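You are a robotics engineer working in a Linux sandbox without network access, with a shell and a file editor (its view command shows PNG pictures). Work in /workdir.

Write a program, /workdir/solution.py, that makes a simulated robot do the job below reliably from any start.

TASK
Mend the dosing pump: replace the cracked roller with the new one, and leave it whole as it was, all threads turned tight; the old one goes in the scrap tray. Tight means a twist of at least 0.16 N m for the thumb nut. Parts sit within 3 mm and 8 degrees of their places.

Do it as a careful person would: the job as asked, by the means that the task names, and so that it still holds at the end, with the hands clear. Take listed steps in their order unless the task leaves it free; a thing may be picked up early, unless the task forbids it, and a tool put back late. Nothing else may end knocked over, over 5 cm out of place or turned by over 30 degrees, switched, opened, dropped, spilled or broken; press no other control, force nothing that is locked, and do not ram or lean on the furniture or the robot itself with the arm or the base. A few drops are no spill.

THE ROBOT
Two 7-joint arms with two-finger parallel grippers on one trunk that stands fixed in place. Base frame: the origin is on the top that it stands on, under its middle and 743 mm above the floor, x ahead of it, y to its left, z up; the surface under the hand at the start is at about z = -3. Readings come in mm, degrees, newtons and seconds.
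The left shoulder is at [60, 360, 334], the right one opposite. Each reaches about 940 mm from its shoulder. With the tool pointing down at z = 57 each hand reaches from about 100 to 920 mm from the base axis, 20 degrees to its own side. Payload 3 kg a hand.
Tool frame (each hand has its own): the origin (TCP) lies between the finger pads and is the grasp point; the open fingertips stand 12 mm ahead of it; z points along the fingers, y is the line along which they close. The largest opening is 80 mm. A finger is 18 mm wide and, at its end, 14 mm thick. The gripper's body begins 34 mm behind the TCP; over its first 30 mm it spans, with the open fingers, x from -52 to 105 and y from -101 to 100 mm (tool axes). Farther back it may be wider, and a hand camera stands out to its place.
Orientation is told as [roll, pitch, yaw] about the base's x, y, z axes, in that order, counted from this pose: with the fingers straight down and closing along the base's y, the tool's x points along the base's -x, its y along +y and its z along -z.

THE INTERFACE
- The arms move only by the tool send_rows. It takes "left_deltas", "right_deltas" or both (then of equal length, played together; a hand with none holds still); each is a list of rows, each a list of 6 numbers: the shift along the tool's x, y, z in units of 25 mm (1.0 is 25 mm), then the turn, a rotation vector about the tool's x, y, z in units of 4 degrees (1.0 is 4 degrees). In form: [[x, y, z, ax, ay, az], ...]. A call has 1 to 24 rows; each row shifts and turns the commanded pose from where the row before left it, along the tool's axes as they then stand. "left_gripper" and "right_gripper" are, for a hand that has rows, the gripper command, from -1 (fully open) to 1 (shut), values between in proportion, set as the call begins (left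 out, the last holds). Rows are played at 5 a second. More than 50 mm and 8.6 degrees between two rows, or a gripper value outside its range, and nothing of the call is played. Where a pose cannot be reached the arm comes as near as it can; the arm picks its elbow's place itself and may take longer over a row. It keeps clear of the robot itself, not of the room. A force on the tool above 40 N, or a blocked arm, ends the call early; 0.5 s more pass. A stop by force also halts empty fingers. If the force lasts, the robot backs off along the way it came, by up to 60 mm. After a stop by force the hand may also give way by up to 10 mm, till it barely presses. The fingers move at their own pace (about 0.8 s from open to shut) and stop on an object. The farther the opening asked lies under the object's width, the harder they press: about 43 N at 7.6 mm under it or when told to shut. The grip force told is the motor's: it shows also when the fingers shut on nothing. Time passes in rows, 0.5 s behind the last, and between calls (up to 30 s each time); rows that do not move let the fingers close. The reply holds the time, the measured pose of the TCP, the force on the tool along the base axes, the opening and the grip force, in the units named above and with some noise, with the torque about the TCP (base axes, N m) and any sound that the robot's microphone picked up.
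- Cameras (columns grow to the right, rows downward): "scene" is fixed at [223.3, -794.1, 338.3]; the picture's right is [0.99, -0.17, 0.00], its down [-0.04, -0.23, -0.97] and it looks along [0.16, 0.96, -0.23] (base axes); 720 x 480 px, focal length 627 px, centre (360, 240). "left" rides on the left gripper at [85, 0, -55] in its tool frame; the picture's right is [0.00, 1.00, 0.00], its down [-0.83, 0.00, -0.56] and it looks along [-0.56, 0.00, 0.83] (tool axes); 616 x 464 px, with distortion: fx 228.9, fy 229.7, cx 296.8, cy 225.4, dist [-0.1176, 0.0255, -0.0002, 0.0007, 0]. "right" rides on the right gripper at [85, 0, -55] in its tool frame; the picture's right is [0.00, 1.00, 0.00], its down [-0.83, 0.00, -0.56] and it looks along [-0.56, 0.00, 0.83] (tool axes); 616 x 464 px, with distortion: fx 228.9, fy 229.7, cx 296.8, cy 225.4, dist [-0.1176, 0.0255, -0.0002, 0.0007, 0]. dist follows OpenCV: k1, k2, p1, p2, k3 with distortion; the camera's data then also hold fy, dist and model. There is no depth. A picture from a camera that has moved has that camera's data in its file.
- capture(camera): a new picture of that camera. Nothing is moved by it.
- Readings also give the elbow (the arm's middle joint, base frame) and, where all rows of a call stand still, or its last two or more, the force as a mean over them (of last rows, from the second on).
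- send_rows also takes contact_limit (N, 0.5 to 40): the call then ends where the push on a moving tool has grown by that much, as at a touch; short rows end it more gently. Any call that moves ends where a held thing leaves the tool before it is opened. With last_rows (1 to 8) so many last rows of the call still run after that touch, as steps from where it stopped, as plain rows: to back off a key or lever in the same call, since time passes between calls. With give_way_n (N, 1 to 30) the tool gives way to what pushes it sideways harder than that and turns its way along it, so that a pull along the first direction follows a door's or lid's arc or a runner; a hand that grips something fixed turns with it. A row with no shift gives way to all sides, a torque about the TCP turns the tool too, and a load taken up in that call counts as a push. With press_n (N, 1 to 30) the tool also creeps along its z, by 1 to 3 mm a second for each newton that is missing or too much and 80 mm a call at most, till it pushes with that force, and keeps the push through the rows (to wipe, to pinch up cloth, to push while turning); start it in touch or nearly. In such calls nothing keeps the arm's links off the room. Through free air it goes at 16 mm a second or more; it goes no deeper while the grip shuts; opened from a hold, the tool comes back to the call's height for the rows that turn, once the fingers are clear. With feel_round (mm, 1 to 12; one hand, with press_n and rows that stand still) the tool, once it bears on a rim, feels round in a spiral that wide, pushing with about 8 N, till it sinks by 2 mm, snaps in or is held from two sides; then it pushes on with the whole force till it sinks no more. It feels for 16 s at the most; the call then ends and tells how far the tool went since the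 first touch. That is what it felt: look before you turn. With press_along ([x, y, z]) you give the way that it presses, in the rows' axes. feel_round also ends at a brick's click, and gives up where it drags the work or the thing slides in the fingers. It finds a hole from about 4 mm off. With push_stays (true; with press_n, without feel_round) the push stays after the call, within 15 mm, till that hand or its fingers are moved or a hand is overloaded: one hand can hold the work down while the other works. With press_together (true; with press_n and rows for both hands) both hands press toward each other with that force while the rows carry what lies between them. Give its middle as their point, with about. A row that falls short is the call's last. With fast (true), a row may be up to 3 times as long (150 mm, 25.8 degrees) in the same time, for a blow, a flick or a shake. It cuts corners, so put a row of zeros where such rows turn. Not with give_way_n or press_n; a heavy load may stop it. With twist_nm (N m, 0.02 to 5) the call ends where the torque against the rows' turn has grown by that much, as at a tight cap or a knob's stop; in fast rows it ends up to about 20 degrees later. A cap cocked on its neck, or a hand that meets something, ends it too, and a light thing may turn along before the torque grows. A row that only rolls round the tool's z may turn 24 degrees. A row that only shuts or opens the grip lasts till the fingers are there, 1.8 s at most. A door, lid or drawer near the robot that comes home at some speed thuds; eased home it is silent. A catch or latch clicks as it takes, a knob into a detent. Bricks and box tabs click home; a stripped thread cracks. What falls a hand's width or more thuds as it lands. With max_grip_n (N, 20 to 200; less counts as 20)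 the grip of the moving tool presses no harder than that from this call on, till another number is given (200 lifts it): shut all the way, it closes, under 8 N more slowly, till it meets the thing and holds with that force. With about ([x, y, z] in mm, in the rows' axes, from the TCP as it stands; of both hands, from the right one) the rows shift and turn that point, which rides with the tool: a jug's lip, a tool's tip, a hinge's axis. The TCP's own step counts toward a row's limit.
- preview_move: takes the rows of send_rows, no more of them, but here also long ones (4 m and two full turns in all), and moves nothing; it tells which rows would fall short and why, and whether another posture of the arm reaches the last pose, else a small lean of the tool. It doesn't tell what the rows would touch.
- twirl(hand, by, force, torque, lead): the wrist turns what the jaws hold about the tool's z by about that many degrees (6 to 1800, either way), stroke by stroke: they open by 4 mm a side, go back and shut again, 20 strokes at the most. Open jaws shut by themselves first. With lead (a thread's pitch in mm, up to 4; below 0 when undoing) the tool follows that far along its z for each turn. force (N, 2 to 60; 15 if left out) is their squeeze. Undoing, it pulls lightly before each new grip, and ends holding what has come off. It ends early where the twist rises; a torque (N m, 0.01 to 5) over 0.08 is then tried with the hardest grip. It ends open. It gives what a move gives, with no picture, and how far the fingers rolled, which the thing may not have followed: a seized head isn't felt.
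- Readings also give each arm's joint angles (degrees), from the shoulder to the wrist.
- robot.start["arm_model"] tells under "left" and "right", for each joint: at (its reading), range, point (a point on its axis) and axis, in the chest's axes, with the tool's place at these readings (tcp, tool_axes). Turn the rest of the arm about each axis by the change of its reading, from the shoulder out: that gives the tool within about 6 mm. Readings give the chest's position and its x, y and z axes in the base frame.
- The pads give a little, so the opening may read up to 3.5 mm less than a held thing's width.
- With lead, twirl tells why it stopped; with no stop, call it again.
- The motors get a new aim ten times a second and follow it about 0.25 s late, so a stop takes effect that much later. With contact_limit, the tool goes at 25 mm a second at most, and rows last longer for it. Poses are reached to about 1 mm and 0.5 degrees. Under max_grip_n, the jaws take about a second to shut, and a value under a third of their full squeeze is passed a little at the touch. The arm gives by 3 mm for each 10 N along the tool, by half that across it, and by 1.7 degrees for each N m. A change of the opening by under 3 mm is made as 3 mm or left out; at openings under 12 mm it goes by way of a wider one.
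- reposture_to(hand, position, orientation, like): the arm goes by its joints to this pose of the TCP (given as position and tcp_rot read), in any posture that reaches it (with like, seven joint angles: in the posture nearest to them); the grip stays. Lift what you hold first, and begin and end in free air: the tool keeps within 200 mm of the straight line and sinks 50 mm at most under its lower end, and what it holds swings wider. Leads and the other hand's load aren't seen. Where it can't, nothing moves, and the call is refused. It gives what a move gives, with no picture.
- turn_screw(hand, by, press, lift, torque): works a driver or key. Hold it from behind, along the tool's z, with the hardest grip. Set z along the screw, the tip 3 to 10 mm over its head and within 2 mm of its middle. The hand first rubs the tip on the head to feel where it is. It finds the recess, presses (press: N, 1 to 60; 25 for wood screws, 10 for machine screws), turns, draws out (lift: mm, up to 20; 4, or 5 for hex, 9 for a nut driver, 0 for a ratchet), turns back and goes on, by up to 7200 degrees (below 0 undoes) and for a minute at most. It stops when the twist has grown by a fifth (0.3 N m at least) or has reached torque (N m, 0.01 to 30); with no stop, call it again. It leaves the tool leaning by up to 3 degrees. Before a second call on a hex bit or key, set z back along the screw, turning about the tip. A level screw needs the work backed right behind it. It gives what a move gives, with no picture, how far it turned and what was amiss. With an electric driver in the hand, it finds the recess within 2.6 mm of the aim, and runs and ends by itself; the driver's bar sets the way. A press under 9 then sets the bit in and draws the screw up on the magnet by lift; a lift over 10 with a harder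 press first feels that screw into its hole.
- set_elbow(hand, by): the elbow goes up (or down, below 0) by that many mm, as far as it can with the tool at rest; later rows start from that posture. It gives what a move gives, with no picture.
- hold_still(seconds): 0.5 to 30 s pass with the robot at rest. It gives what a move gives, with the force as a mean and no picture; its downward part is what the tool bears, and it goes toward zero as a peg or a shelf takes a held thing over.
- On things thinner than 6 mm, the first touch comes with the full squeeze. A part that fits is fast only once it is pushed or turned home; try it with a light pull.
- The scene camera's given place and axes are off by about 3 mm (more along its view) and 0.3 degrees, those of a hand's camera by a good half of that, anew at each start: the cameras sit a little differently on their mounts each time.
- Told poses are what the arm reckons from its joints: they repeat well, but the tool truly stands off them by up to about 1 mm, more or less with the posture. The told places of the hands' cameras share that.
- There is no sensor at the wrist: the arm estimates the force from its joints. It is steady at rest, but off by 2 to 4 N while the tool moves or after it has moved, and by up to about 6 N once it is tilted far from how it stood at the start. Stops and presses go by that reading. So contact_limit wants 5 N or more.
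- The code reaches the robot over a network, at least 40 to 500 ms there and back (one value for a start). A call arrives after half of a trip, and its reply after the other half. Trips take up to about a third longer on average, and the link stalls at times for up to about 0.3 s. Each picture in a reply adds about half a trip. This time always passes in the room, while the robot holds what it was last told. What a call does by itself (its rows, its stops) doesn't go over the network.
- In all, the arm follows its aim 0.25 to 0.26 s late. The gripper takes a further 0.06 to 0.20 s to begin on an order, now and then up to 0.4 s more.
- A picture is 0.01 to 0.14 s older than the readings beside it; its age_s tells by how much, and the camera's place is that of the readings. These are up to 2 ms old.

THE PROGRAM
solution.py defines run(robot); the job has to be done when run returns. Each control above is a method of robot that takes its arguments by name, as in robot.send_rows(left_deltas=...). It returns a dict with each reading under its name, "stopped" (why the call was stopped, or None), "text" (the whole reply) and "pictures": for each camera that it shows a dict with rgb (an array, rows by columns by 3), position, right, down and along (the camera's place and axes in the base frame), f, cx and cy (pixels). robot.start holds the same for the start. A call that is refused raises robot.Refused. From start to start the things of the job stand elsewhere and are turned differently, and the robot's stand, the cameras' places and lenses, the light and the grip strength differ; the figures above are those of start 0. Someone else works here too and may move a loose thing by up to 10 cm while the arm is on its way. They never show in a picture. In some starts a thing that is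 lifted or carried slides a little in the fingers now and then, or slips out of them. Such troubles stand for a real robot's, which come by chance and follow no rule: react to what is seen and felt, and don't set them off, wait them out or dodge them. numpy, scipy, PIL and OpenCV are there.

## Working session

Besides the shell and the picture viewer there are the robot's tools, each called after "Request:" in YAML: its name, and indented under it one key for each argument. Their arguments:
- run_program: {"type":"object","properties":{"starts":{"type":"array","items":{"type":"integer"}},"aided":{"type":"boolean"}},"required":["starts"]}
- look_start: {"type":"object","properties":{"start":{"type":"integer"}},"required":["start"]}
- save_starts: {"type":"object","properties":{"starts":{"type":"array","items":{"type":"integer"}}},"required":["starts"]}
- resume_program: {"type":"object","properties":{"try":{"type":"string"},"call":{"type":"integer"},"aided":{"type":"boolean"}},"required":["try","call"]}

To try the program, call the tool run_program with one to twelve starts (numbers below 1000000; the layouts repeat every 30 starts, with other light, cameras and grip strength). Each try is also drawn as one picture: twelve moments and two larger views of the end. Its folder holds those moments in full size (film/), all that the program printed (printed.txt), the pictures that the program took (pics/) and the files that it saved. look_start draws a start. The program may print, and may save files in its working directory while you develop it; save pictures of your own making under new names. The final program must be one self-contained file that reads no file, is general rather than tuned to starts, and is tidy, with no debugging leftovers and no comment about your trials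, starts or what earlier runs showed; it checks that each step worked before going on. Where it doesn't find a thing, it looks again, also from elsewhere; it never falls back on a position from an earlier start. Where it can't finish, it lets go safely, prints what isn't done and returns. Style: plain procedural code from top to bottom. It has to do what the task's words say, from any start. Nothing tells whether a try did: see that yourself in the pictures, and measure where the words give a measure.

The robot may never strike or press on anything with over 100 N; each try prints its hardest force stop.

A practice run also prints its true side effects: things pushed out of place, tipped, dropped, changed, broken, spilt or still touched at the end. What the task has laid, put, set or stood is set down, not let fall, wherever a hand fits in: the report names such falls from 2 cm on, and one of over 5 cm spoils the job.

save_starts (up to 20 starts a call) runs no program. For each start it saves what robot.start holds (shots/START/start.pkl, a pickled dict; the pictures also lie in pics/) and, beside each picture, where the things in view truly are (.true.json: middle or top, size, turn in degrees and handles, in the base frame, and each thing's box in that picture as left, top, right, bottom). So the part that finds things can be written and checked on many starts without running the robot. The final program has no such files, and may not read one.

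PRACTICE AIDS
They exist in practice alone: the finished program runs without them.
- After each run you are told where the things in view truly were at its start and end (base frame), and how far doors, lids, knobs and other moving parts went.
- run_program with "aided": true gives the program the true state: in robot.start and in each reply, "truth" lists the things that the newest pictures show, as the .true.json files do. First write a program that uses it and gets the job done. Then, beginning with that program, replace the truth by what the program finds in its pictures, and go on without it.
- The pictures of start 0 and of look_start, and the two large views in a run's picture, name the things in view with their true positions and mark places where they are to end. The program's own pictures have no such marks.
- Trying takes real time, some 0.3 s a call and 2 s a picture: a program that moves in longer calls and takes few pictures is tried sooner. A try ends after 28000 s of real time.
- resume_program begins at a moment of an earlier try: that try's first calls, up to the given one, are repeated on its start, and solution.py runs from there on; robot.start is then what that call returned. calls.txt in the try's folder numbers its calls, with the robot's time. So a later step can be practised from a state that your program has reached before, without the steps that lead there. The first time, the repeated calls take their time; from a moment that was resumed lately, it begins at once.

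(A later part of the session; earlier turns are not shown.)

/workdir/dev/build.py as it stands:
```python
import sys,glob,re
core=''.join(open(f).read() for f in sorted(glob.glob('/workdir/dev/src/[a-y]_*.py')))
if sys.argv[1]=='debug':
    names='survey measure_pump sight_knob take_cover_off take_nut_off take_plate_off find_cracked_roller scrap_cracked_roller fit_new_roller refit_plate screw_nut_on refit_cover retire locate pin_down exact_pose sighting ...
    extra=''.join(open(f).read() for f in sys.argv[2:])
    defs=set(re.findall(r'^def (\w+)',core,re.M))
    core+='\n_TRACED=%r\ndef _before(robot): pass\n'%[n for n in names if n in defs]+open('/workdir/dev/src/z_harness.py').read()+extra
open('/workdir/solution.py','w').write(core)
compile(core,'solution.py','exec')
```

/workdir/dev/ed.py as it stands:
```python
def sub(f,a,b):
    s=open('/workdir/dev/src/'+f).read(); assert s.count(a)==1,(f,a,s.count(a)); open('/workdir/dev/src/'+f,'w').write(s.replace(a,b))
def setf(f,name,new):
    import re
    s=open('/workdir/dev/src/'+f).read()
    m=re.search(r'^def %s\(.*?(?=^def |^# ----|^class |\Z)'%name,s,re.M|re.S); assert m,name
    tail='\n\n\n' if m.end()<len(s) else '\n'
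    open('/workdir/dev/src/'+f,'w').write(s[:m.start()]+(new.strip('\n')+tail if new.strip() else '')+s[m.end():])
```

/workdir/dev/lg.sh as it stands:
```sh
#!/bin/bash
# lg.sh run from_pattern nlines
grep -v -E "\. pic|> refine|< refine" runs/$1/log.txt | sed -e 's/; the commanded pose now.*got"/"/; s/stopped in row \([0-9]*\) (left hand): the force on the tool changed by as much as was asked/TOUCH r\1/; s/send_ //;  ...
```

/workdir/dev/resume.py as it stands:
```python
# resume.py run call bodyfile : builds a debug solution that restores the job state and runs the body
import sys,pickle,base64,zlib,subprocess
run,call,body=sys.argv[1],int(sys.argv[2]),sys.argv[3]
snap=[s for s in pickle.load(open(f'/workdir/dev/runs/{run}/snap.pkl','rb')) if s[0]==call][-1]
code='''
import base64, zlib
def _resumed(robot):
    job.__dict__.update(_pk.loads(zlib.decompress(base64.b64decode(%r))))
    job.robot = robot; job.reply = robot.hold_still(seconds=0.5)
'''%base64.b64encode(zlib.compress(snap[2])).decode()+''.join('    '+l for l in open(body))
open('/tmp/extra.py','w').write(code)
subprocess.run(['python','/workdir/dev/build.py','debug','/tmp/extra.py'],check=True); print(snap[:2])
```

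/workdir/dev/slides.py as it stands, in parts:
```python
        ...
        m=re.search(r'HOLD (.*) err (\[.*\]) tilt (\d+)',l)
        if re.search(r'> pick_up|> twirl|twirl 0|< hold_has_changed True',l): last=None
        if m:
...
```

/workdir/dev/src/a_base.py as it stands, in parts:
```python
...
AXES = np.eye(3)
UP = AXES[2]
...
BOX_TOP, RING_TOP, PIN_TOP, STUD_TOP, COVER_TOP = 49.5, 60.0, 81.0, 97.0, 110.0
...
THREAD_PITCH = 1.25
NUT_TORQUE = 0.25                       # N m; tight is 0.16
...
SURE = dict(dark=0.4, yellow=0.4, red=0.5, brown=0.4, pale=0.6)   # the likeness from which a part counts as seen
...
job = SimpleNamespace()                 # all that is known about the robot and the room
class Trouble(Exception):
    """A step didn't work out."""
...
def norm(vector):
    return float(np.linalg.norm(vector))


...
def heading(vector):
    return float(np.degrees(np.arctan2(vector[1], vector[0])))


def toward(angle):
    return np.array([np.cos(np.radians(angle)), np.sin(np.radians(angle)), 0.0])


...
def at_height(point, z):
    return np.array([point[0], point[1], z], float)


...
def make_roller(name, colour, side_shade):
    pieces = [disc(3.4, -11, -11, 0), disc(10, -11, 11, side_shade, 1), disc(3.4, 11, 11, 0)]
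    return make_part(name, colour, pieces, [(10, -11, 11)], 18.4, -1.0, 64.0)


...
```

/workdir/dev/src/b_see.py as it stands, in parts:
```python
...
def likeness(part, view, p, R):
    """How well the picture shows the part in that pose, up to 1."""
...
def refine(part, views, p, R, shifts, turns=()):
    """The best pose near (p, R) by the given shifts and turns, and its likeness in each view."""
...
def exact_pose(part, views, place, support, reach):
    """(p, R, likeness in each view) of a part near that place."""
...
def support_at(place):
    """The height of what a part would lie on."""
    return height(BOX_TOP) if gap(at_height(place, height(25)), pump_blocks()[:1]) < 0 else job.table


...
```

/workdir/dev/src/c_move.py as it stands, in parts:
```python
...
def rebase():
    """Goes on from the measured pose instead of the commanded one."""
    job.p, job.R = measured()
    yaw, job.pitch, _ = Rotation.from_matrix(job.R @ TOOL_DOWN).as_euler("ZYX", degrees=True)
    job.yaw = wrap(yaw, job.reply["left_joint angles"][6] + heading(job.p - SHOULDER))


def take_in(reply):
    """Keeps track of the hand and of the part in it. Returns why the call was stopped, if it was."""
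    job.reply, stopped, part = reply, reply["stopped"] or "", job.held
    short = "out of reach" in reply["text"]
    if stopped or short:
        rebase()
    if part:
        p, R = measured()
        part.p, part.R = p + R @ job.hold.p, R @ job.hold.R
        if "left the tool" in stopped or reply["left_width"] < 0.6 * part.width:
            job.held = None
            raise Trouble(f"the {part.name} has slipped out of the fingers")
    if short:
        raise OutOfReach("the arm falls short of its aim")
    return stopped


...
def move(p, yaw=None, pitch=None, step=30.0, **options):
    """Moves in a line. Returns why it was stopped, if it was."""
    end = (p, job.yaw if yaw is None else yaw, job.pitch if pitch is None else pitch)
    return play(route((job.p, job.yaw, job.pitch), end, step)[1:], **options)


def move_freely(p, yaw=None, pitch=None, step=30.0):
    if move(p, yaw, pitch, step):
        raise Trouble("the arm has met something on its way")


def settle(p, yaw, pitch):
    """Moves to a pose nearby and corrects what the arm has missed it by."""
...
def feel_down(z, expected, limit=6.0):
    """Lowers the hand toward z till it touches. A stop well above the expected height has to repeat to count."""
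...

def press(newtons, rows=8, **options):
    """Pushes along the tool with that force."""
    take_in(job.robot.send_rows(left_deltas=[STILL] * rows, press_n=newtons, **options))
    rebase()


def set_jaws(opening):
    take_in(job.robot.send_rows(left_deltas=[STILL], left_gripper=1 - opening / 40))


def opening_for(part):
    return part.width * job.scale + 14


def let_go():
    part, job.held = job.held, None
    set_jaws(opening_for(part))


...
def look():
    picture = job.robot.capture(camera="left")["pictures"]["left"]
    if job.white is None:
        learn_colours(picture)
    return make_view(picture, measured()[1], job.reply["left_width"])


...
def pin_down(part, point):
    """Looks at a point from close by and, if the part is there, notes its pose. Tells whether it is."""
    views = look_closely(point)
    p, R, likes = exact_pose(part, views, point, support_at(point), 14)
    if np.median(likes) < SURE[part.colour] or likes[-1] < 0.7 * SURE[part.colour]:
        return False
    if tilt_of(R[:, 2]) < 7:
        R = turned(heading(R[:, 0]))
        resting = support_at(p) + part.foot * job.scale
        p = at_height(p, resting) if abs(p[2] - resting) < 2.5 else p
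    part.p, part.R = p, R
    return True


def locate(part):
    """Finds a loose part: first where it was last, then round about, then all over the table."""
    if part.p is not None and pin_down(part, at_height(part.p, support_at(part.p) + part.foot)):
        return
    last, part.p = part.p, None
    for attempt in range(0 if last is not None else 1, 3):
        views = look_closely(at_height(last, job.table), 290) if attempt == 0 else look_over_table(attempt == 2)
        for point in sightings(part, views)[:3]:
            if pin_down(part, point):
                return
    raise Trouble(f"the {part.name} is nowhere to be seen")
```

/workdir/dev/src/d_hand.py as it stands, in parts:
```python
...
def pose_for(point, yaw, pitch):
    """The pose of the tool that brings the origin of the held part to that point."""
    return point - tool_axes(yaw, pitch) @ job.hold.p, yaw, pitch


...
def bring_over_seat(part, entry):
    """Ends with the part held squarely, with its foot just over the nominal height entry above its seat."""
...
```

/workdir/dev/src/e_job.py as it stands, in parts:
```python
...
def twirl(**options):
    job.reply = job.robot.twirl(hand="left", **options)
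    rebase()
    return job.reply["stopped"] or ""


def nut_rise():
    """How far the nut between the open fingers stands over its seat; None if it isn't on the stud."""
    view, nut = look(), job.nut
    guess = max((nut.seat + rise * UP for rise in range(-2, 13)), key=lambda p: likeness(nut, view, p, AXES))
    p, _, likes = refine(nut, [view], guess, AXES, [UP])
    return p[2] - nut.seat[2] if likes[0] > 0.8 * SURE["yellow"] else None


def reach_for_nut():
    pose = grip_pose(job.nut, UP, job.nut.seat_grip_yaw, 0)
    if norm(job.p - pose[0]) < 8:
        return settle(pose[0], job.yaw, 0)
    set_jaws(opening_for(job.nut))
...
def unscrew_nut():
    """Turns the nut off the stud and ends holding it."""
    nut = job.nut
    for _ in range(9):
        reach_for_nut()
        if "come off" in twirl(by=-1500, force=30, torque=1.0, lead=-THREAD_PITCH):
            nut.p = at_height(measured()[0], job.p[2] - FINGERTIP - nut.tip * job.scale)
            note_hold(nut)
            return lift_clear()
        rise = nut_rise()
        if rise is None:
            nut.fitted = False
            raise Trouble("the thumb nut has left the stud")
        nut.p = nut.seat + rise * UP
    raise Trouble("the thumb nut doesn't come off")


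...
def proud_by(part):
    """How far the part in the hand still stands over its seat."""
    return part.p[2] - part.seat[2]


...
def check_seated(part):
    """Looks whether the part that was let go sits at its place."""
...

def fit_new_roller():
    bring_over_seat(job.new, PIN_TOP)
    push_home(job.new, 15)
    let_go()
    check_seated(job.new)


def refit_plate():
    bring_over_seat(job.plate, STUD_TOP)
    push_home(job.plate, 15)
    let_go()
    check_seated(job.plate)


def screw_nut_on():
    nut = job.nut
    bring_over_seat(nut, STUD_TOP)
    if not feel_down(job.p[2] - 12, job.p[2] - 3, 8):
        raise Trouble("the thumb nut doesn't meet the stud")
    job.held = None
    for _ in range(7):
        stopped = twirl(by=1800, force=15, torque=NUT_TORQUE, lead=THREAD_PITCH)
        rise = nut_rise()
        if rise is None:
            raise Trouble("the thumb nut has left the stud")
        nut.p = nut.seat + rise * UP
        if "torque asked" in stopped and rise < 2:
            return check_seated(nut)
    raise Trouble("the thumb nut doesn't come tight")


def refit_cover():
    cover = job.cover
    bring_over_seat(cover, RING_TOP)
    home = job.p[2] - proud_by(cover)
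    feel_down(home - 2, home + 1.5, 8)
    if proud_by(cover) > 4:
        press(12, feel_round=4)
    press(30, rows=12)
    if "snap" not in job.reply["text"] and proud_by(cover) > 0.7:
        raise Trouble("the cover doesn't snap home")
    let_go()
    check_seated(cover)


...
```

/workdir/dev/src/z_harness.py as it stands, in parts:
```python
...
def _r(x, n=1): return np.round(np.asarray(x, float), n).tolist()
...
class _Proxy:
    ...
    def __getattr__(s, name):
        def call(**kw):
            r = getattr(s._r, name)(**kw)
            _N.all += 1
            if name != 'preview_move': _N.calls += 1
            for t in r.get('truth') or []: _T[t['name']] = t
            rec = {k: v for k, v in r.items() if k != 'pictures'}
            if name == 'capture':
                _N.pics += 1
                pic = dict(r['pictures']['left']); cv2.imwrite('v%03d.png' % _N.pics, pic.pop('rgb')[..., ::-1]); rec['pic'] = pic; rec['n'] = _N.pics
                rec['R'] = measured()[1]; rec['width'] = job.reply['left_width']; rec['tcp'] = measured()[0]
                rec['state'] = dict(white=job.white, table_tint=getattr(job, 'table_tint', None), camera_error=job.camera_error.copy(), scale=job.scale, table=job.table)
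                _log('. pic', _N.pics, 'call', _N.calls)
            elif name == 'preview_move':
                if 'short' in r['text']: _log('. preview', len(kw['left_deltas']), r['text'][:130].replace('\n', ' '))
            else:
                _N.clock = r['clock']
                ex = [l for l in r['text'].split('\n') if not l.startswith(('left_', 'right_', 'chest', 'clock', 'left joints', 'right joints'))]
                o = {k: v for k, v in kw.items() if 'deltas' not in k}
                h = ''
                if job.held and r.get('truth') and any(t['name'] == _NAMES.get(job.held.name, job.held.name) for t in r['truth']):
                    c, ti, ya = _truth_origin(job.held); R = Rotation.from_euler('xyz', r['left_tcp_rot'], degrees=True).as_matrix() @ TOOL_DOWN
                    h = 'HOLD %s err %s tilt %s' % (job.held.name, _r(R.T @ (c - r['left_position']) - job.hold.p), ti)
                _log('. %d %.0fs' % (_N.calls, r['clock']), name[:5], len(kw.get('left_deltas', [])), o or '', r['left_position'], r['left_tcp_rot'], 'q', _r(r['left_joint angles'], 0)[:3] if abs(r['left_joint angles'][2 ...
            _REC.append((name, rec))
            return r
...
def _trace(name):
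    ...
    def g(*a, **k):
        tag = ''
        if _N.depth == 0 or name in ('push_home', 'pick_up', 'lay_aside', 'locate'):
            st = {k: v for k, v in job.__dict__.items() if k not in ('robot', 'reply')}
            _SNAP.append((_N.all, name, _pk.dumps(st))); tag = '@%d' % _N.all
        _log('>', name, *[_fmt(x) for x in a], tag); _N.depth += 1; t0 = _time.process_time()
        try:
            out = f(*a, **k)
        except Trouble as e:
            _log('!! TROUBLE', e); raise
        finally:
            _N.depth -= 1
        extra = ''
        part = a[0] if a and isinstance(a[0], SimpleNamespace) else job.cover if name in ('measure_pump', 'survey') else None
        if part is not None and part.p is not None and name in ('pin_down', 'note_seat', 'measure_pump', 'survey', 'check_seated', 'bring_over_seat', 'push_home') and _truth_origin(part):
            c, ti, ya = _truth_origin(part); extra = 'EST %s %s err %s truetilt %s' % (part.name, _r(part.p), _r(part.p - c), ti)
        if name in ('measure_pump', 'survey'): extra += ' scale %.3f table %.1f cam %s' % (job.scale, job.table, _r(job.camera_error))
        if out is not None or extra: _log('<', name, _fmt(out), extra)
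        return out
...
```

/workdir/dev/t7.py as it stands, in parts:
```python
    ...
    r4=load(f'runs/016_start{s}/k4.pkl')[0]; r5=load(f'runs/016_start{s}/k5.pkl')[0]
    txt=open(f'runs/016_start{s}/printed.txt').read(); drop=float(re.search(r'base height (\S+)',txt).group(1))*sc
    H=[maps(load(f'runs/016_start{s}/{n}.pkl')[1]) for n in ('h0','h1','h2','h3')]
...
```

Request:
resume_program:
  try: "019_start13"
  call: 199
  aided: true

```text
start 13: the program ran to its end; ended at 497 s after 90 calls; force stops 0; side effects: dp roller0 is still touched; picture: runs/021_start13/film.png
truly, at the start (base frame, mm): new roller middle [216.0, 103.0, 7.0], turned 57.0 degrees; pump roller middle [366.0, 118.0, 57.0], turned -93.0 degrees; pump roller middle [367.0, 149.0, 57.0], turned -93.0 degrees; rotor plate middle [353.0, 134.0, 75.0], turned -93.0 degrees; thumb nut middle [358.0, 134.0, 88.0], turned -93.0 degrees; pump cover middle [358.0, 134.0, 81.0], turned -93.0 degrees; cracked roller middle [340.0, 135.0, 57.0], turned -93.0 degrees; scrap top [342.0, -146.0, 0.0], turned -96.0 degrees; leaflet middle [696.0, 114.0, 126.0], turned -94.0 degrees; scrap tray middle [342.0, -146.0, 10.0], turned -96.0 degrees
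truly, at the end (base frame, mm): new roller middle [341.0, 135.0, 87.0], turned 58.0 degrees; pump roller middle [366.0, 118.0, 57.0], turned -93.0 degrees; pump roller middle [367.0, 149.0, 57.0], turned -93.0 degrees; rotor plate middle [355.0, -18.0, 4.0], turned -93.0 degrees; thumb nut middle [279.0, 22.0, 4.0], turned 165.0 degrees; pump cover middle [407.0, 281.0, 34.0], turned -123.0 degrees; cracked roller middle [346.0, -146.0, 11.0], turned -89.0 degrees; scrap top [342.0, -146.0, 0.0], turned -96.0 degrees; scrap tray middle [342.0, -146.0, 10.0], turned -96.0 degrees; leaflet middle [696.0, 114.0, 126.0], turned -94.0 degrees
1.7 0 0 proud 22.6 ([341.0, 135.0, 81.0], 3) [341.6, 135.1, 90.3] [-0.0, -1.0, 2.0]
2.2 0 0 proud 4.3 ([340.0, 135.0, 62.0], 3) [341.0, 135.1, 72.0] [-1.0, 1.0, 6.0]
  let go ([340.0, 135.0, 62.0], 3)
  regrip ([340.0, 135.0, 62.0], 3)
2.6 0 0 proud 19.5 ([342.0, 135.0, 82.0], 3) [342.0, 135.0, 87.2] [-0.0, -0.0, 1.0]
2.0 1 0 proud 19.3 ([341.0, 135.0, 81.0], 4) [341.8, 135.6, 87.0] [-0.0, 1.0, 4.0]
2.0 -1 0 proud 19.6 ([341.0, 134.0, 82.0], 4) [341.9, 133.7, 87.3] [-1.0, -1.0, 3.0]
1.5 0 2 proud 9.8 ([341.0, 135.0, 72.0], 6) [341.2, 135.0, 77.5] [-0.0, -1.0, 1.0]
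  outward proud 10.5 ([341.0, 135.0, 73.0], 6) [341.2, 135.0, 78.2]
2.2 0 0 proud 19.6 ([342.0, 135.0, 82.0], 3) [342.0, 135.3, 87.3] [-1.0, -1.0, 1.0]
2.6 0 0 proud 18.9 ([341.0, 135.0, 81.0], 3) [341.7, 135.2, 86.6] [0.0, -1.0, 2.0]
3 0 0 proud 19.0 ([342.0, 135.0, 81.0], 4) [342.0, 135.1, 86.7] [-1.0, -0.0, 1.0]
2.2 0 2 proud 10.7 ([341.0, 135.0, 73.0], 6) [341.5, 135.2, 78.4] [-0.0, -1.0, 2.0]
  let go ([340.0, 135.0, 57.0], 0)
  regrip ([340.0, 135.0, 57.0], 0)
2.2 0 2 proud 5.3 ([340.0, 135.0, 62.0], 2) [341.1, 135.4, 73.0] [-0.0, 0.0, 1.0]
  outward proud 5.5 ([340.0, 135.0, 63.0], 3) [341.1, 134.8, 73.2]
2.6 0 2 proud 24.1 ([341.0, 135.0, 81.0], 2) [342.1, 134.9, 91.8] [-0.0, -0.0, 2.0]
clock 496.9 cpu 1
```

```bash
cd /workdir/dev; cat > /tmp/body.py <<'E'
part=job.new; take_in(job.reply)
top=job.p.copy(); yaw=job.yaw; home=job.p[2]-proud_by(part)
inward=toward(heading(job.pump-part.seat)); side=np.cross(UP,inward)
def tr():
    t=_T['new roller']; return t['centre'],t['tilt']
for dr,dt,pitch in [(2.2,0,0),(1.5,0,0),(2.2,0,0),(1.5,0,2),(2.2,0,2),(0,0,0),(-1,0,0),(1.5,1,0),(2.2,0,0),(2.6,0,0)]:
    settle(top+dr*inward+dt*side,yaw,pitch)
    feel_down(home+10,home+10,12)
    print(dr,dt,pitch,'proud %.1f'%proud_by(part),tr(),_r(job.p),_r(job.reply['left_contact_force'],0))
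    if proud_by(part)<15:
        rebase()
        move(*pose_for(at_height(part.seat+0.8*inward,part.p[2]),yaw,-6))
        print('   rocked',tr(),_r(job.p),_r(job.reply['left_contact_force'],0))
        feel_down(home-3,home,10)
        print('   proud %.1f'%proud_by(part),tr(),_r(job.p),_r(job.reply['left_contact_force'],0))
        job.held=None; set_jaws(opening_for(part)); settle(at_height(top+0*inward,home-1),yaw,0); set_jaws(0); job.held=part; take_in(job.reply)
    move(at_height(job.p,top[2]),step=4)
E
python resume.py 019_start13 199 /tmp/body.py
```

```text
(199, 'push_home')
```

Request:
resume_program:
  try: "019_start13"
  call: 199
  aided: true

```text
start 13: the program ran to its end; ended at 506 s after 97 calls; force stops 1, the hardest at 40 N; side effects: dp roller0 is still touched; picture: runs/022_start13/film.png
truly, at the start (base frame, mm): new roller middle [216.0, 103.0, 7.0], turned 57.0 degrees; pump roller middle [366.0, 118.0, 57.0], turned -93.0 degrees; pump roller middle [367.0, 149.0, 57.0], turned -93.0 degrees; rotor plate middle [353.0, 134.0, 75.0], turned -93.0 degrees; thumb nut middle [358.0, 134.0, 88.0], turned -93.0 degrees; pump cover middle [358.0, 134.0, 81.0], turned -93.0 degrees; cracked roller middle [340.0, 135.0, 57.0], turned -93.0 degrees; scrap top [342.0, -146.0, 0.0], turned -96.0 degrees; leaflet middle [696.0, 114.0, 126.0], turned -94.0 degrees; scrap tray middle [342.0, -146.0, 10.0], turned -96.0 degrees
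truly, at the end (base frame, mm): new roller middle [341.0, 135.0, 88.0], turned 46.0 degrees; pump roller middle [366.0, 118.0, 57.0], turned -93.0 degrees; pump roller middle [367.0, 149.0, 57.0], turned -93.0 degrees; rotor plate middle [355.0, -18.0, 4.0], turned -93.0 degrees; thumb nut middle [279.0, 22.0, 4.0], turned 165.0 degrees; pump cover middle [407.0, 281.0, 34.0], turned -123.0 degrees; cracked roller middle [346.0, -146.0, 11.0], turned -89.0 degrees; scrap top [342.0, -146.0, 0.0], turned -96.0 degrees; scrap tray middle [342.0, -146.0, 10.0], turned -96.0 degrees; leaflet middle [696.0, 114.0, 126.0], turned -94.0 degrees
2.2 0 0 proud 22.8 ([341.0, 135.0, 81.0], 2) [341.6, 135.3, 90.5] [0.0, 1.0, 2.0]
1.5 0 0 proud 10.4 ([340.0, 135.0, 69.0], 2) [341.3, 135.1, 77.5] [-1.0, -1.0, 2.0]
   rocked ([340.0, 135.0, 69.0], 4) [339.5, 135.2, 78.0] [1.0, -0.0, 2.0]
   proud -0.2 ([340.0, 135.0, 58.0], 2) [340.0, 135.1, 67.4] [0.0, -1.0, 4.0]
2.2 0 0 proud 24.3 ([343.0, 135.0, 83.0], 2) [342.0, 135.3, 92.0] [0.0, 1.0, 1.0]
1.5 0 2 proud 12.2 ([340.0, 135.0, 70.0], 5) [340.2, 135.1, 79.9] [-1.0, -0.0, 1.0]
   rocked ([340.0, 135.0, 70.0], 3) [339.5, 135.2, 79.8] [-6.0, -0.0, 4.0]
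   proud -0.1 ([340.0, 135.0, 58.0], 2) [338.5, 135.3, 67.5] [-3.0, -2.0, 3.0]
2.2 0 2 proud 24.4 ([343.0, 134.0, 83.0], 3) [342.7, 134.3, 92.1] [-0.0, -0.0, 2.0]
0 0 0 proud 10.0 ([340.0, 135.0, 68.0], 1) [339.8, 135.2, 77.5] [-1.0, -1.0, 1.0]
   rocked ([340.0, 135.0, 68.0], 4) [339.5, 135.2, 77.6] [-5.0, -1.0, 5.0]
   proud 0.0 ([340.0, 135.0, 58.0], 3) [338.5, 135.2, 67.6] [-2.0, -2.0, 4.0]
-1 0 0 proud 10.6 ([340.0, 135.0, 69.0], 0) [338.8, 135.3, 77.5] [2.0, 1.0, 4.0]
   rocked ([340.0, 135.0, 69.0], 4) [339.5, 135.2, 78.2] [-4.0, -3.0, 5.0]
   proud -0.1 ([340.0, 135.0, 58.0], 2) [338.9, 135.3, 67.5] [-2.0, 0.0, 5.0]
1.5 1 0 proud 15.1 ([341.0, 135.0, 74.0], 6) [341.0, 135.1, 82.8] [-1.0, 1.0, 2.0]
2.2 0 0 proud 15.7 ([341.0, 135.0, 74.0], 7) [341.0, 135.0, 83.4] [-1.0, 0.0, 3.0]
2.6 0 0 proud 15.3 ([341.0, 135.0, 74.0], 6) [341.1, 135.0, 83.0] [-1.0, 0.0, 2.0]
clock 505.8 cpu 1
```

```bash
cd /workdir/dev; grep -B4 -A1 "passed its limit" runs/022_start13/log.txt | sed 's/  */ /g' | cut -c1-330; ./lg.sh 018_start13 "< bring_over_seat None EST rotor" 8; ./lg.sh 018_start13 "< bring_over_seat None EST thumb" 18;  ./lg.sh 018_start13 "< bring_over_seat None EST cover" 16
```

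```text
. 66 468s send_ 1 [339.0, 134.5, 98.1] [0.2, 0.2, -3.6] q F [0.0, 1.0, 2.0] w 17.8 HOLD new roller err [0.3, -0.5, -2.0] tilt 0
. 67 469s send_ 1 [338.7, 135.6, 98.2] [0.2, 0.2, -3.5] q F [0.0, -0.0, 1.0] w 17.8 HOLD new roller err [-0.0, -0.6, -1.9] tilt 0
. 68 472s send_ 11 {'contact_limit': 12} [339.1, 135.0, 78.3] [-0.2, -0.1, -3.5] q F [2.0, 1.0, 4.0] w 17.8 HOLD new roller err [-0.6, 0.1, -1.8] tilt 0
. 69 473s send_ 1 [338.6, 135.1, 78.1] [0.0, -5.5, -4.0] q F [-4.0, -3.0, 5.0] w 17.8 HOLD new roller err [-0.2, -0.0, -1.9] tilt 4
. 70 475s send_ 7 {'contact_limit': 10} [338.9, 135.3, 67.5] [0.0, -5.6, -3.9] q F [-2.0, 0.0, 5.0] w 17.8 ['stops so far: 1, the hardest at 40 N', 'stopped in row 7 (left hand): the force on the tool passed its limit at 40 N (the readings are from after the stop); the commanded pose is now the measured one'] HOLD new roller err
. 71 476s send_ 1 {'left_gripper': 0.20586450511945398} [338.7, 135.4, 67.8] [0.0, -5.5, -4.0] q F [-0.0, -0.0, 5.0] w 31.7 ['stops so far: 1, the hardest at 40 N'] 
< bring_over_seat None EST rotor plate [358.2, 133.7, 98.6] err [0.2, 1.0, -2.4] truetilt 0
> push_home rotor plate 15
. 265 524s 15 {'cl': 8} [358.3, 133.8, 104.2] [-0.1, 0.2, -63.1] F [-1.0, -1.0, 2.0] w 19.7 ["TOUCH r6"] HOLD rotor plate err [-1.2, -0.7, -2.5] tilt 0
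. 266 527s 12 {'cl': 10} [358.1, 134.3, 84.8] [0.0, 0.1, -63.2] F [-2.0, 1.0, 10.0] w 19.7  HOLD rotor plate err [-0.8, -0.3, -1.9] tilt 0
. 267 529s 8 {'press_n': 15} [358.1, 134.3, 84.8] [0.0, 0.1, -63.2] F [-4.0, 2.0, 14.0] w 19.7  HOLD rotor plate err [-0.8, -0.3, -1.9] tilt 0
< push_home None EST rotor plate [357.9, 134.6, 73.1] err [-0.1, 0.8, -1.9] truetilt 0
. 268 531s 1 {'g': 0.1548690273037543} [358.1, 134.3, 84.9] [-0.1, 0.2, -63.2] F [-1.0, 0.0, 2.0] w 33.6  
> check_seated rotor plate
< bring_over_seat None EST thumb nut [358.6, 133.8, 98.3] err [0.6, -0.2, -1.7] truetilt 1
. 304 566s 6 {'cl': 8} [358.2, 134.0, 100.1] [-0.5, 0.0, -0.3] F [0.0, 0.0, 2.0] w 26.6 ["TOUCH r4"] HOLD thumb nut err [0.2, 0.0, -2.1] tilt 0
. 305 630s twirl 0 {'hand': 'left', 'by': 1800, 'force': 15, 'torque': 0.25, 'lead': 1.25} [357.9, 134.1, 95.2] [0.4, -0.5, 139.1] F [0.0, -0.0, 1.0] w 42.0 ['fingers rolled: 1120.0', 'strokes: 7'] 
> nut_rise
< nut_rise 3.88 
. 307 692s twirl 0 {'hand': 'left', 'by': 1800, 'force': 15, 'torque': 0.25, 'lead': 1.25} [358.0, 134.2, 93.1] [-0.5, -0.9, 138.7] F [0.0, -1.0, 2.0] w 42.0 ['fingers rolled: 900.0', 'strokes: 6'] 
> nut_rise
< nut_rise 1.44 
. 309 716s twirl 0 {'hand': 'left', 'by': 1800, 'force': 15, 'torque': 0.25, 'lead': 1.25} [357.9, 134.2, 93.4] [0.3, 0.4, -24.6] F [-0.0, -1.0, 2.0] w 42.0 ['fingers rolled: 32.0', 'strokes: 2', 'stopped: the twist at the wrist r
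> nut_rise
< nut_rise 0.69 
> check_seated thumb nut
. 311 717s 2  [357.6, 134.4, 151.4] [0.3, 0.3, -24.6] F [-0.0, -0.0, 1.0] w 42.0  
. 312 718s 4  [445.2, 185.7, 151.3] [0.0, 7.6, -9.6] F [-1.0, -0.0, 1.0] w 42.0  
. 314 720s 4  [422.7, 56.9, 151.0] [0.2, 7.6, -9.6] F [0.0, 0.0, 2.0] w 42.0  
. 316 721s 2  [433.6, 121.7, 151.6] [-0.1, 7.6, -9.6] F [2.0, -0.0, 2.0] w 42.0  
< check_seated None EST thumb nut [358.2, 134.3, 86.9] err [0.2, 0.3, -1.1] truetilt 0
> refit_cover
< bring_over_seat None EST cover [358.0, 134.4, 125.1] err [1.0, 0.4, -1.1] truetilt 0
. 345 751s 8 {'cl': 8} [359.1, 134.3, 114.3] [-0.1, -0.3, 0.1] F [-0.0, -1.0, 5.0] w 26.4 ["TOUCH r8"] HOLD cover err [0.9, -0.3, -1.4] tilt 0
. 346 754s 12 {'press_n': 30} [358.7, 134.3, 113.0] [0.0, -0.5, 0.1] F [-7.0, 4.0, 27.0] w 26.4 ['heard: snap'] HOLD cover err [0.5, -0.3, -1.7] tilt 0
. 347 755s 1 {'g': -0.02386117747440264} [358.6, 134.3, 113.0] [0.0, -0.4, 0.1] F [0.0, 1.0, 2.0] w 40.6  
> check_seated cover
. 348 756s 2  [358.7, 134.9, 166.7] [-0.3, -0.1, 0.1] F [0.0, 1.0, 1.0] w 40.6  
. 349 757s 3  [445.4, 187.1, 165.9] [-0.2, 8.0, -9.9] F [-1.0, 0.0, 1.0] w 40.6  
. 351 759s 4  [422.5, 57.5, 166.7] [-0.1, 8.1, -9.8] F [-1.0, -0.0, -0.0] w 40.6  
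. 353 760s 2  [434.2, 122.5, 167.1] [-0.5, 8.0, -9.8] F [-0.0, 1.0, 1.0] w 40.6  
< check_seated None EST cover [357.9, 134.4, 112.5] err [-0.1, 0.4, 0.3] truetilt 0
> retire
. 355 761s 2  [434.2, 122.1, 225.0] [-0.3, 8.0, -9.8] F [1.0, 1.0, 1.0] w 40.6  
```

```bash
cd /workdir/dev; python - <<'E'
exec(open('ed.py').read())
sub('a_base.py','[(10, -11, 11)], 18.4, -1.0, 64.0)','[(10, -11, 11)], 18.4, 0.0, 64.0)')
sub('c_move.py','''            job.held = None
            raise Trouble(f"the {part.name} has slipped''','''            job.held, part.p = None, at_height(part.p, support_at(part.p) + part.foot)
            raise Trouble(f"the {part.name} has slipped''')
sub('c_move.py','pin_down(part, at_height(part.p, support_at(part.p) + part.foot)):','pin_down(part, part.p):')
sub('c_move.py','''    p, R, likes = exact_pose(part, views, point, support_at(point), 14)''','''    support = max(support_at(point), point[2] - max(part.foot, part.radius) - 3)
    p, R, likes = exact_pose(part, views, point, support, 14)''')
sub('c_move.py','''def press(newtons, rows=8, **options):''','''def press(newtons, rows=8):''')
sub('c_move.py',''', press_n=newtons, **options))''',''', press_n=newtons))''')
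setf('e_job.py','push_home','''
def lower_to(part, proud):
    """Lowers the held part till it stands that far over its seat, or touches."""
    z = job.p[2] - proud_by(part) + proud
    feel_down(z, max(z, job.p[2] - proud_by(part)), 9)


def feed_on(part, proud, enough):
    """Lowers the held part toward its seat. Where it lands on an edge above enough, it tries round about."""
    start, yaw, pitch = job.p, job.yaw, job.pitch
    for radius, way in [(0, 0), (1.5, 0), (1.5, 180), (1.5, 90), (1.5, 270)] + [(3, way) for way in range(30, 360, 60)]:
        settle(start + radius * toward(way), yaw, pitch)
        lower_to(part, proud)
        if proud_by(part) < enough:
            return
        move_freely(at_height(job.p, start[2]), step=4)
    raise Trouble(f"the {part.name} doesn't find the way onto its seat")


def push_home(part, newtons):
    press(newtons, rows=10)
    if proud_by(part) > 2.5:
        raise Trouble(f"the {part.name} doesn't go onto its seat")
    let_go()
    check_seated(part)
''')
setf('e_job.py','fit_new_roller','''
def fit_new_roller():
    """On its pin, the roller's foot is tilted inward so that it passes the tube instead of landing on it."""
    new = job.new
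    bring_over_seat(new, PIN_TOP)
    yaw, pitch = job.yaw, job.pitch
    feed_on(new, 11, 18)
    axis = part_axis = new.p
    inward = np.sign(toward(yaw) @ (job.pump - new.seat))
    move(*pose_for(new.p, yaw, pitch - 5 * inward), contact_limit=15)
    lower_to(new, 2.5)
    move(*pose_for(new.p, yaw, pitch - inward), contact_limit=15)
    push_home(new, 12)
'''.replace("    axis = part_axis = new.p\n",""))
setf('e_job.py','refit_plate','''
def refit_plate():
    plate = job.plate
    bring_over_seat(plate, STUD_TOP)
    yaw = job.yaw
    feed_on(plate, -3, 10)
    for turn in (3, -3, 6, -6):
        if proud_by(plate) > 2.5:
            move(job.p + 2 * UP, yaw + turn, contact_limit=15)
            lower_to(plate, -3)
    push_home(plate, 15)
''')
setf('e_job.py','nut_rise','''
def nut_rise():
    """Looks how far the nut between the open fingers stands over its seat."""
    view, nut = look(), job.nut
    guess = max((nut.seat + rise * UP for rise in range(-2, 13)), key=lambda p: likeness(nut, view, p, AXES))
    p, _, likes = refine(nut, [view], guess, AXES, [UP, view["tool"][:, 1]])
    if likes[0] < SURE["yellow"] or norm((p - nut.seat)[:2]) > 2.5:
        nut.fitted = False
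        raise Trouble("the thumb nut has left the stud")
    nut.p = at_height(nut.seat, p[2])
    return proud_by(nut)
''')
sub('e_job.py','''        rise = nut_rise()
        if rise is None:
            nut.fitted = False
            raise Trouble("the thumb nut has left the stud")
        nut.p = nut.seat + rise * UP
    raise Trouble("the thumb nut doesn't come off")''','''        nut_rise()
    raise Trouble("the thumb nut doesn't come off")''')
setf('e_job.py','screw_nut_on','''
def screw_nut_on():
    nut = job.nut
    if not nut.fitted:
        bring_over_seat(nut, STUD_TOP)
        if not feel_down(job.p[2] - 12, job.p[2] - 3, 8):
            raise Trouble("the thumb nut doesn't meet the stud")
        job.held, nut.fitted = None, True
    for calls in range(8):
        if job.reply["left_width"] > nut.width * job.scale + 5:
            reach_for_nut()
        stopped = twirl(by=1800, force=15, torque=NUT_TORQUE, lead=THREAD_PITCH)
        rise = nut_rise()
        if "torque asked" in stopped and rise < 2:
            return check_seated(nut)
        if calls > 0 and rise > 7.5:
            nut.fitted = False
            raise Trouble("the thumb nut doesn't take the thread")
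    raise Trouble("the thumb nut doesn't come tight")
''')
setf('e_job.py','refit_cover','''
def refit_cover():
    cover = job.cover
    bring_over_seat(cover, RING_TOP)
    feed_on(cover, -2, 4.5)
    press(30, rows=12)
    if "snap" not in job.reply["text"] and proud_by(cover) > 0.7:
        raise Trouble("the cover doesn't snap home")
    let_go()
    check_seated(cover)
''')
sub('z_harness.py',"'q', _r(r['left_joint angles'], 0)[:3] if abs(r['left_joint angles'][2]) > 40 else '', 'F'","'q%s' % _r(r['left_joint angles'], 0)[:3] if abs(r['left_joint angles'][2]) > 40 else '', 'F'")
sub('z_harness.py',"if _N.depth == 0 or name in ('push_home', 'pick_up', 'lay_aside', 'locate'):","if _N.depth == 0 or name in ('feed_on', 'pick_up', 'lay_aside', 'locate', 'check_seated'):")
sub('z_harness.py',"'bring_over_seat', 'push_home') and","'bring_over_seat', 'feed_on') and")
E
sed -i "s/push_home check_seated/feed_on push_home straighten_arm check_seated/" build.py; python build.py debug
cat > sumr.py <<'E'
# sumr.py runprefix : short account of each try
import sys,glob,re
for d in sorted(glob.glob('/workdir/dev/runs/%s_start*'%sys.argv[1]),key=lambda s:int(s.split('start')[-1])):
    L=open(d+'/log.txt').read().split('\n'); out=[]; prev=''
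    for l in L:
        s=l.strip()
        if 'TROUBLE' in s and s!=prev: out.append('  '+s[3:])
        elif s.startswith('< hold_has_changed True') or s.startswith('< still_there False') or s.startswith('> straighten') or s.startswith('< pin_down False') or 'Error' in s: out.append('  '+s[:110])
        elif 'passed its limit' in s: out.append('  '+re.sub(r"\['.*(passed its limit at \d+ N).*",r'\1',s)[:170])
        elif s.startswith('< feed_on') or s.startswith('< bring_over_seat'):
            e=eval(re.search(r'err (\[.*?\])',s)[1])
            if s.startswith('< bring') and max(abs(e[0]),abs(e[1]))>1.6: out.append('  '+s[:120])
        prev=s
    print(d.split('/')[-1],'|',' '.join(open(d+'/printed.txt').read().strip().split('\n')[-2:])[:200]); 
    for o in out: print(o)
E
```

```text
(no output)
```

Request:
run_program:
  starts: [0,5,2,15,6,10]
  aided: true

```text
start 0: the program ran to its end; ended at 1233 s after 587 calls; force stops 1, the hardest at 40 N; side effects: none; picture: runs/023_start0/film.png
truly, at the start (base frame, mm): new roller middle [164.0, 62.0, 8.0], turned -17.0 degrees; pump roller middle [370.0, 84.0, 61.0], turned -94.0 degrees; pump roller middle [373.0, 116.0, 61.0], turned -94.0 degrees; rotor plate middle [358.0, 101.0, 79.0], turned -94.0 degrees; thumb nut middle [362.0, 101.0, 93.0], turned -94.0 degrees; pump cover middle [362.0, 101.0, 86.0], turned -94.0 degrees; cracked roller middle [344.0, 102.0, 61.0], turned -94.0 degrees; scrap top [341.0, -178.0, 1.0], turned -97.0 degrees; leaflet middle [631.0, 137.0, 132.0], turned -78.0 degrees; scrap tray middle [341.0, -178.0, 10.0], turned -97.0 degrees
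truly, at the end (base frame, mm): new roller middle [344.0, 102.0, 61.0], turned -156.0 degrees; pump roller middle [370.0, 84.0, 61.0], turned -94.0 degrees; pump roller middle [373.0, 116.0, 61.0], turned -94.0 degrees; rotor plate middle [358.0, 101.0, 79.0], turned -94.0 degrees; thumb nut middle [362.0, 101.0, 93.0], turned 28.0 degrees; pump cover middle [362.0, 101.0, 86.0], turned -94.0 degrees; cracked roller middle [345.0, -179.0, 12.0], turned -75.0 degrees; scrap top [341.0, -178.0, 1.0], turned -97.0 degrees; leaflet middle [631.0, 137.0, 132.0], turned -78.0 degrees; scrap tray middle [341.0, -178.0, 10.0], turned -97.0 degrees
Trying again: the new roller has slipped out of the fingers.
Trying again: the arm falls short of its aim.
Trying again: the arm is held off its aim.
The pump is mended.
clock 1232.5 cpu 31

start 5: the program ran to its end; ended at 911 s after 443 calls; force stops 0; side effects: none; picture: runs/023_start5/film.png
truly, at the start (base frame, mm): new roller middle [329.0, 138.0, 7.0], turned -149.0 degrees; pump roller middle [327.0, -4.0, 57.0], turned -96.0 degrees; pump roller middle [330.0, 26.0, 57.0], turned -96.0 degrees; rotor plate middle [315.0, 12.0, 75.0], turned -96.0 degrees; thumb nut middle [320.0, 12.0, 88.0], turned -96.0 degrees; pump cover middle [320.0, 12.0, 81.0], turned -96.0 degrees; cracked roller middle [302.0, 14.0, 57.0], turned -96.0 degrees; scrap top [289.0, -266.0, 1.0], turned -99.0 degrees; leaflet middle [533.0, -97.0, 130.0], turned -100.0 degrees; scrap tray middle [289.0, -266.0, 10.0], turned -99.0 degrees
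truly, at the end (base frame, mm): new roller middle [302.0, 14.0, 57.0], turned -110.0 degrees; pump roller middle [327.0, -4.0, 57.0], turned -96.0 degrees; pump roller middle [330.0, 26.0, 57.0], turned -96.0 degrees; rotor plate middle [315.0, 12.0, 75.0], turned -96.0 degrees; thumb nut middle [320.0, 12.0, 88.0], turned -42.0 degrees; pump cover middle [320.0, 12.0, 81.0], turned -95.0 degrees; cracked roller middle [294.0, -267.0, 11.0], turned -90.0 degrees; scrap top [289.0, -266.0, 1.0], turned -99.0 degrees; leaflet middle [533.0, -97.0, 130.0], turned -100.0 degrees; scrap tray middle [289.0, -266.0, 10.0], turned -99.0 degrees
Trying again: the new roller doesn't go onto its seat.
The pump is mended.
clock 911.2 cpu 24

start 2: the program ran to its end; ended at 472 s after 242 calls; force stops 0; side effects: none; picture: runs/023_start2/film.png
truly, at the start (base frame, mm): new roller middle [392.0, 70.0, 4.0], turned -98.0 degrees; pump roller middle [316.0, 9.0, 55.0], turned -95.0 degrees; pump roller middle [319.0, 40.0, 55.0], turned -95.0 degrees; rotor plate middle [304.0, 26.0, 73.0], turned -95.0 degrees; thumb nut middle [309.0, 25.0, 86.0], turned -95.0 degrees; pump cover middle [309.0, 25.0, 79.0], turned -95.0 degrees; cracked roller middle [291.0, 27.0, 55.0], turned -95.0 degrees; scrap top [282.0, -253.0, -2.0], turned -98.0 degrees; leaflet middle [549.0, 52.0, 121.0], turned -84.0 degrees; scrap tray middle [282.0, -253.0, 8.0], turned -98.0 degrees
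truly, at the end (base frame, mm): new roller middle [206.0, -152.0, 5.0], turned 2.0 degrees; pump roller middle [316.0, 9.0, 55.0], turned -95.0 degrees; pump roller middle [319.0, 40.0, 55.0], turned -95.0 degrees; rotor plate middle [313.0, 158.0, 2.0], turned -126.0 degrees; thumb nut middle [295.0, -120.0, 2.0], turned -45.0 degrees; pump cover middle [192.0, 36.0, 32.0], turned -125.0 degrees; cracked roller middle [286.0, -254.0, 9.0], turned -90.0 degrees; scrap top [282.0, -253.0, -2.0], turned -98.0 degrees; scrap tray middle [282.0, -253.0, 8.0], turned -98.0 degrees; leaflet middle [549.0, 52.0, 121.0], turned -84.0 degrees
Trying again: the arm falls short of its aim.
Trying again: the arm falls short of its aim.
Trying again: the arm falls short of its aim.
Trying again: the arm falls short of its aim.
Trying again: the arm falls short of its aim.
Trying again: the arm falls short of its aim.
Trying again: the arm falls short of its aim.
Trying again: the arm falls short of its aim.
Trying again: the arm falls short of its aim.
Trying again: the arm falls short of its aim.
Trying again: the arm falls short of its aim.
Trying again: the arm falls short of its aim.
Not done: fitting the new roller, putting the rotor plate back, screwing the thumb nut tight, putting the cover back.
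clock 472.2 cpu 14

start 15: the program ran to its end; ended at 978 s after 599 calls; force stops 0; side effects: dp roller0 is still touched; picture: runs/023_start15/film.png
truly, at the start (base frame, mm): new roller middle [267.0, -36.0, 7.0], turned 20.0 degrees; pump roller middle [326.0, 42.0, 58.0], turned -93.0 degrees; pump roller middle [327.0, 75.0, 58.0], turned -93.0 degrees; rotor plate middle [312.0, 59.0, 77.0], turned -93.0 degrees; thumb nut middle [317.0, 59.0, 91.0], turned -93.0 degrees; pump cover middle [317.0, 59.0, 83.0], turned -93.0 degrees; cracked roller middle [298.0, 60.0, 58.0], turned -93.0 degrees; scrap top [305.0, -221.0, -2.0], turned -96.0 degrees; leaflet middle [582.0, 125.0, 137.0], turned -82.0 degrees; scrap tray middle [305.0, -221.0, 7.0], turned -96.0 degrees
truly, at the end (base frame, mm): new roller middle [225.0, -53.0, 16.0], turned 21.0 degrees; pump roller middle [326.0, 42.0, 58.0], turned -93.0 degrees; pump roller middle [327.0, 75.0, 58.0], turned -93.0 degrees; rotor plate middle [314.0, -110.0, 2.0], turned -123.0 degrees; thumb nut middle [192.0, 31.0, 1.0], turned -105.0 degrees; pump cover middle [391.0, 306.0, 34.0], turned -123.0 degrees; cracked roller middle [308.0, -221.0, 9.0], turned -91.0 degrees; scrap top [305.0, -221.0, -2.0], turned -96.0 degrees; scrap tray middle [305.0, -221.0, 7.0], turned -96.0 degrees; leaflet middle [582.0, 125.0, 137.0], turned -82.0 degrees
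Trying again: the new roller doesn't find the way onto its seat.
Trying again: the new roller doesn't come to rest where it should.
Trying again: the new roller doesn't come to rest where it should.
Trying again: the new roller doesn't come to rest where it should.
Trying again: the new roller doesn't come to rest where it should.
Trying again: the new roller doesn't come to rest where it should.
Trying again: the new roller doesn't come to rest where it should.
Trying again: the new roller doesn't come to rest where it should.
Trying again: the new roller doesn't come to rest where it should.
Trying again: the new roller doesn't come to rest where it should.
Trying again: the new roller doesn't come to rest where it should.
Trying again: the new roller doesn't come to rest where it should.
Not done: fitting the new roller, putting the rotor plate back, screwing the thumb nut tight, putting the cover back.
clock 978.0 cpu 32

start 6: the program ran to its end; ended at 407 s after 198 calls; force stops 0; side effects: dp roller0 is still touched; picture: runs/023_start6/film.png
truly, at the start (base frame, mm): new roller middle [274.0, 348.0, 3.0], turned -98.0 degrees; pump roller middle [339.0, 89.0, 53.0], turned -97.0 degrees; pump roller middle [342.0, 119.0, 53.0], turned -97.0 degrees; rotor plate middle [327.0, 105.0, 71.0], turned -97.0 degrees; thumb nut middle [332.0, 105.0, 84.0], turned -97.0 degrees; pump cover middle [332.0, 105.0, 77.0], turned -97.0 degrees; cracked roller middle [314.0, 107.0, 53.0], turned -97.0 degrees; scrap top [298.0, -173.0, -4.0], turned -100.0 degrees; leaflet middle [544.0, -25.0, 127.0], turned -111.0 degrees
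truly, at the end (base frame, mm): new roller middle [322.0, 187.0, 145.0], turned 40.0 degrees; pump roller middle [339.0, 89.0, 53.0], turned -97.0 degrees; pump roller middle [342.0, 119.0, 53.0], turned -97.0 degrees; rotor plate middle [381.0, -30.0, 0.0], turned -67.0 degrees; thumb nut middle [359.0, 235.0, 0.0], turned 165.0 degrees; pump cover middle [205.0, 17.0, 30.0], turned -127.0 degrees; cracked roller middle [304.0, -174.0, 7.0], turned -90.0 degrees; scrap top [298.0, -173.0, -4.0], turned -100.0 degrees; leaflet middle [544.0, -25.0, 127.0], turned -111.0 degrees; scrap tray middle [298.0, -173.0, 6.0], turned -100.0 degrees
Trying again: the arm falls short of its aim.
Trying again: the arm falls short of its aim.
Trying again: the arm falls short of its aim.
Trying again: the arm falls short of its aim.
Trying again: the arm falls short of its aim.
Trying again: the arm falls short of its aim.
Trying again: the arm falls short of its aim.
Trying again: the arm falls short of its aim.
Trying again: the arm falls short of its aim.
Trying again: the arm falls short of its aim.
Trying again: the arm falls short of its aim.
Trying again: the arm falls short of its aim.
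Not done: fitting the new roller, putting the rotor plate back, screwing the thumb nut tight, putting the cover back.
clock 407.2 cpu 9

start 10: the program ran to its end; ended at 553 s after 202 calls; force stops 0; side effects: dp roller0 is still touched; picture: runs/023_start10/film.png
truly, at the start (base frame, mm): pump roller middle [373.0, -42.0, 52.0], turned -86.0 degrees; pump roller middle [371.0, -11.0, 52.0], turned -86.0 degrees; rotor plate middle [359.0, -28.0, 69.0], turned -86.0 degrees; thumb nut middle [363.0, -27.0, 82.0], turned -86.0 degrees; pump cover middle [363.0, -27.0, 75.0], turned -86.0 degrees; cracked roller middle [345.0, -29.0, 52.0], turned -86.0 degrees; scrap top [381.0, -307.0, -5.0], turned -89.0 degrees; leaflet middle [577.0, -89.0, 132.0], turned -86.0 degrees; scrap tray middle [381.0, -307.0, 5.0], turned -89.0 degrees
truly, at the end (base frame, mm): new roller middle [276.0, -195.0, 160.0], turned 96.0 degrees; pump roller middle [373.0, -42.0, 52.0], turned -86.0 degrees; pump roller middle [371.0, -11.0, 52.0], turned -86.0 degrees; rotor plate middle [353.0, -168.0, -2.0], turned -146.0 degrees; thumb nut middle [359.0, 103.0, -2.0], turned -15.0 degrees; pump cover middle [243.0, -40.0, 28.0], turned -116.0 degrees; cracked roller middle [385.0, -307.0, 5.0], turned -90.0 degrees; scrap top [381.0, -307.0, -5.0], turned -89.0 degrees; scrap tray middle [381.0, -307.0, 5.0], turned -89.0 degrees; leaflet middle [577.0, -89.0, 132.0], turned -86.0 degrees
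Trying again: the arm falls short of its aim.
Trying again: the arm falls short of its aim.
Trying again: the arm falls short of its aim.
Trying again: the arm falls short of its aim.
Trying again: the arm falls short of its aim.
Trying again: the arm falls short of its aim.
Trying again: the arm falls short of its aim.
Trying again: the arm falls short of its aim.
Trying again: the arm falls short of its aim.
Trying again: the arm falls short of its aim.
Trying again: the arm falls short of its aim.
Trying again: the arm falls short of its aim.
Not done: fitting the new roller, putting the rotor plate back, screwing the thumb nut tight, putting the cover back.
clock 553.0 cpu 9
```

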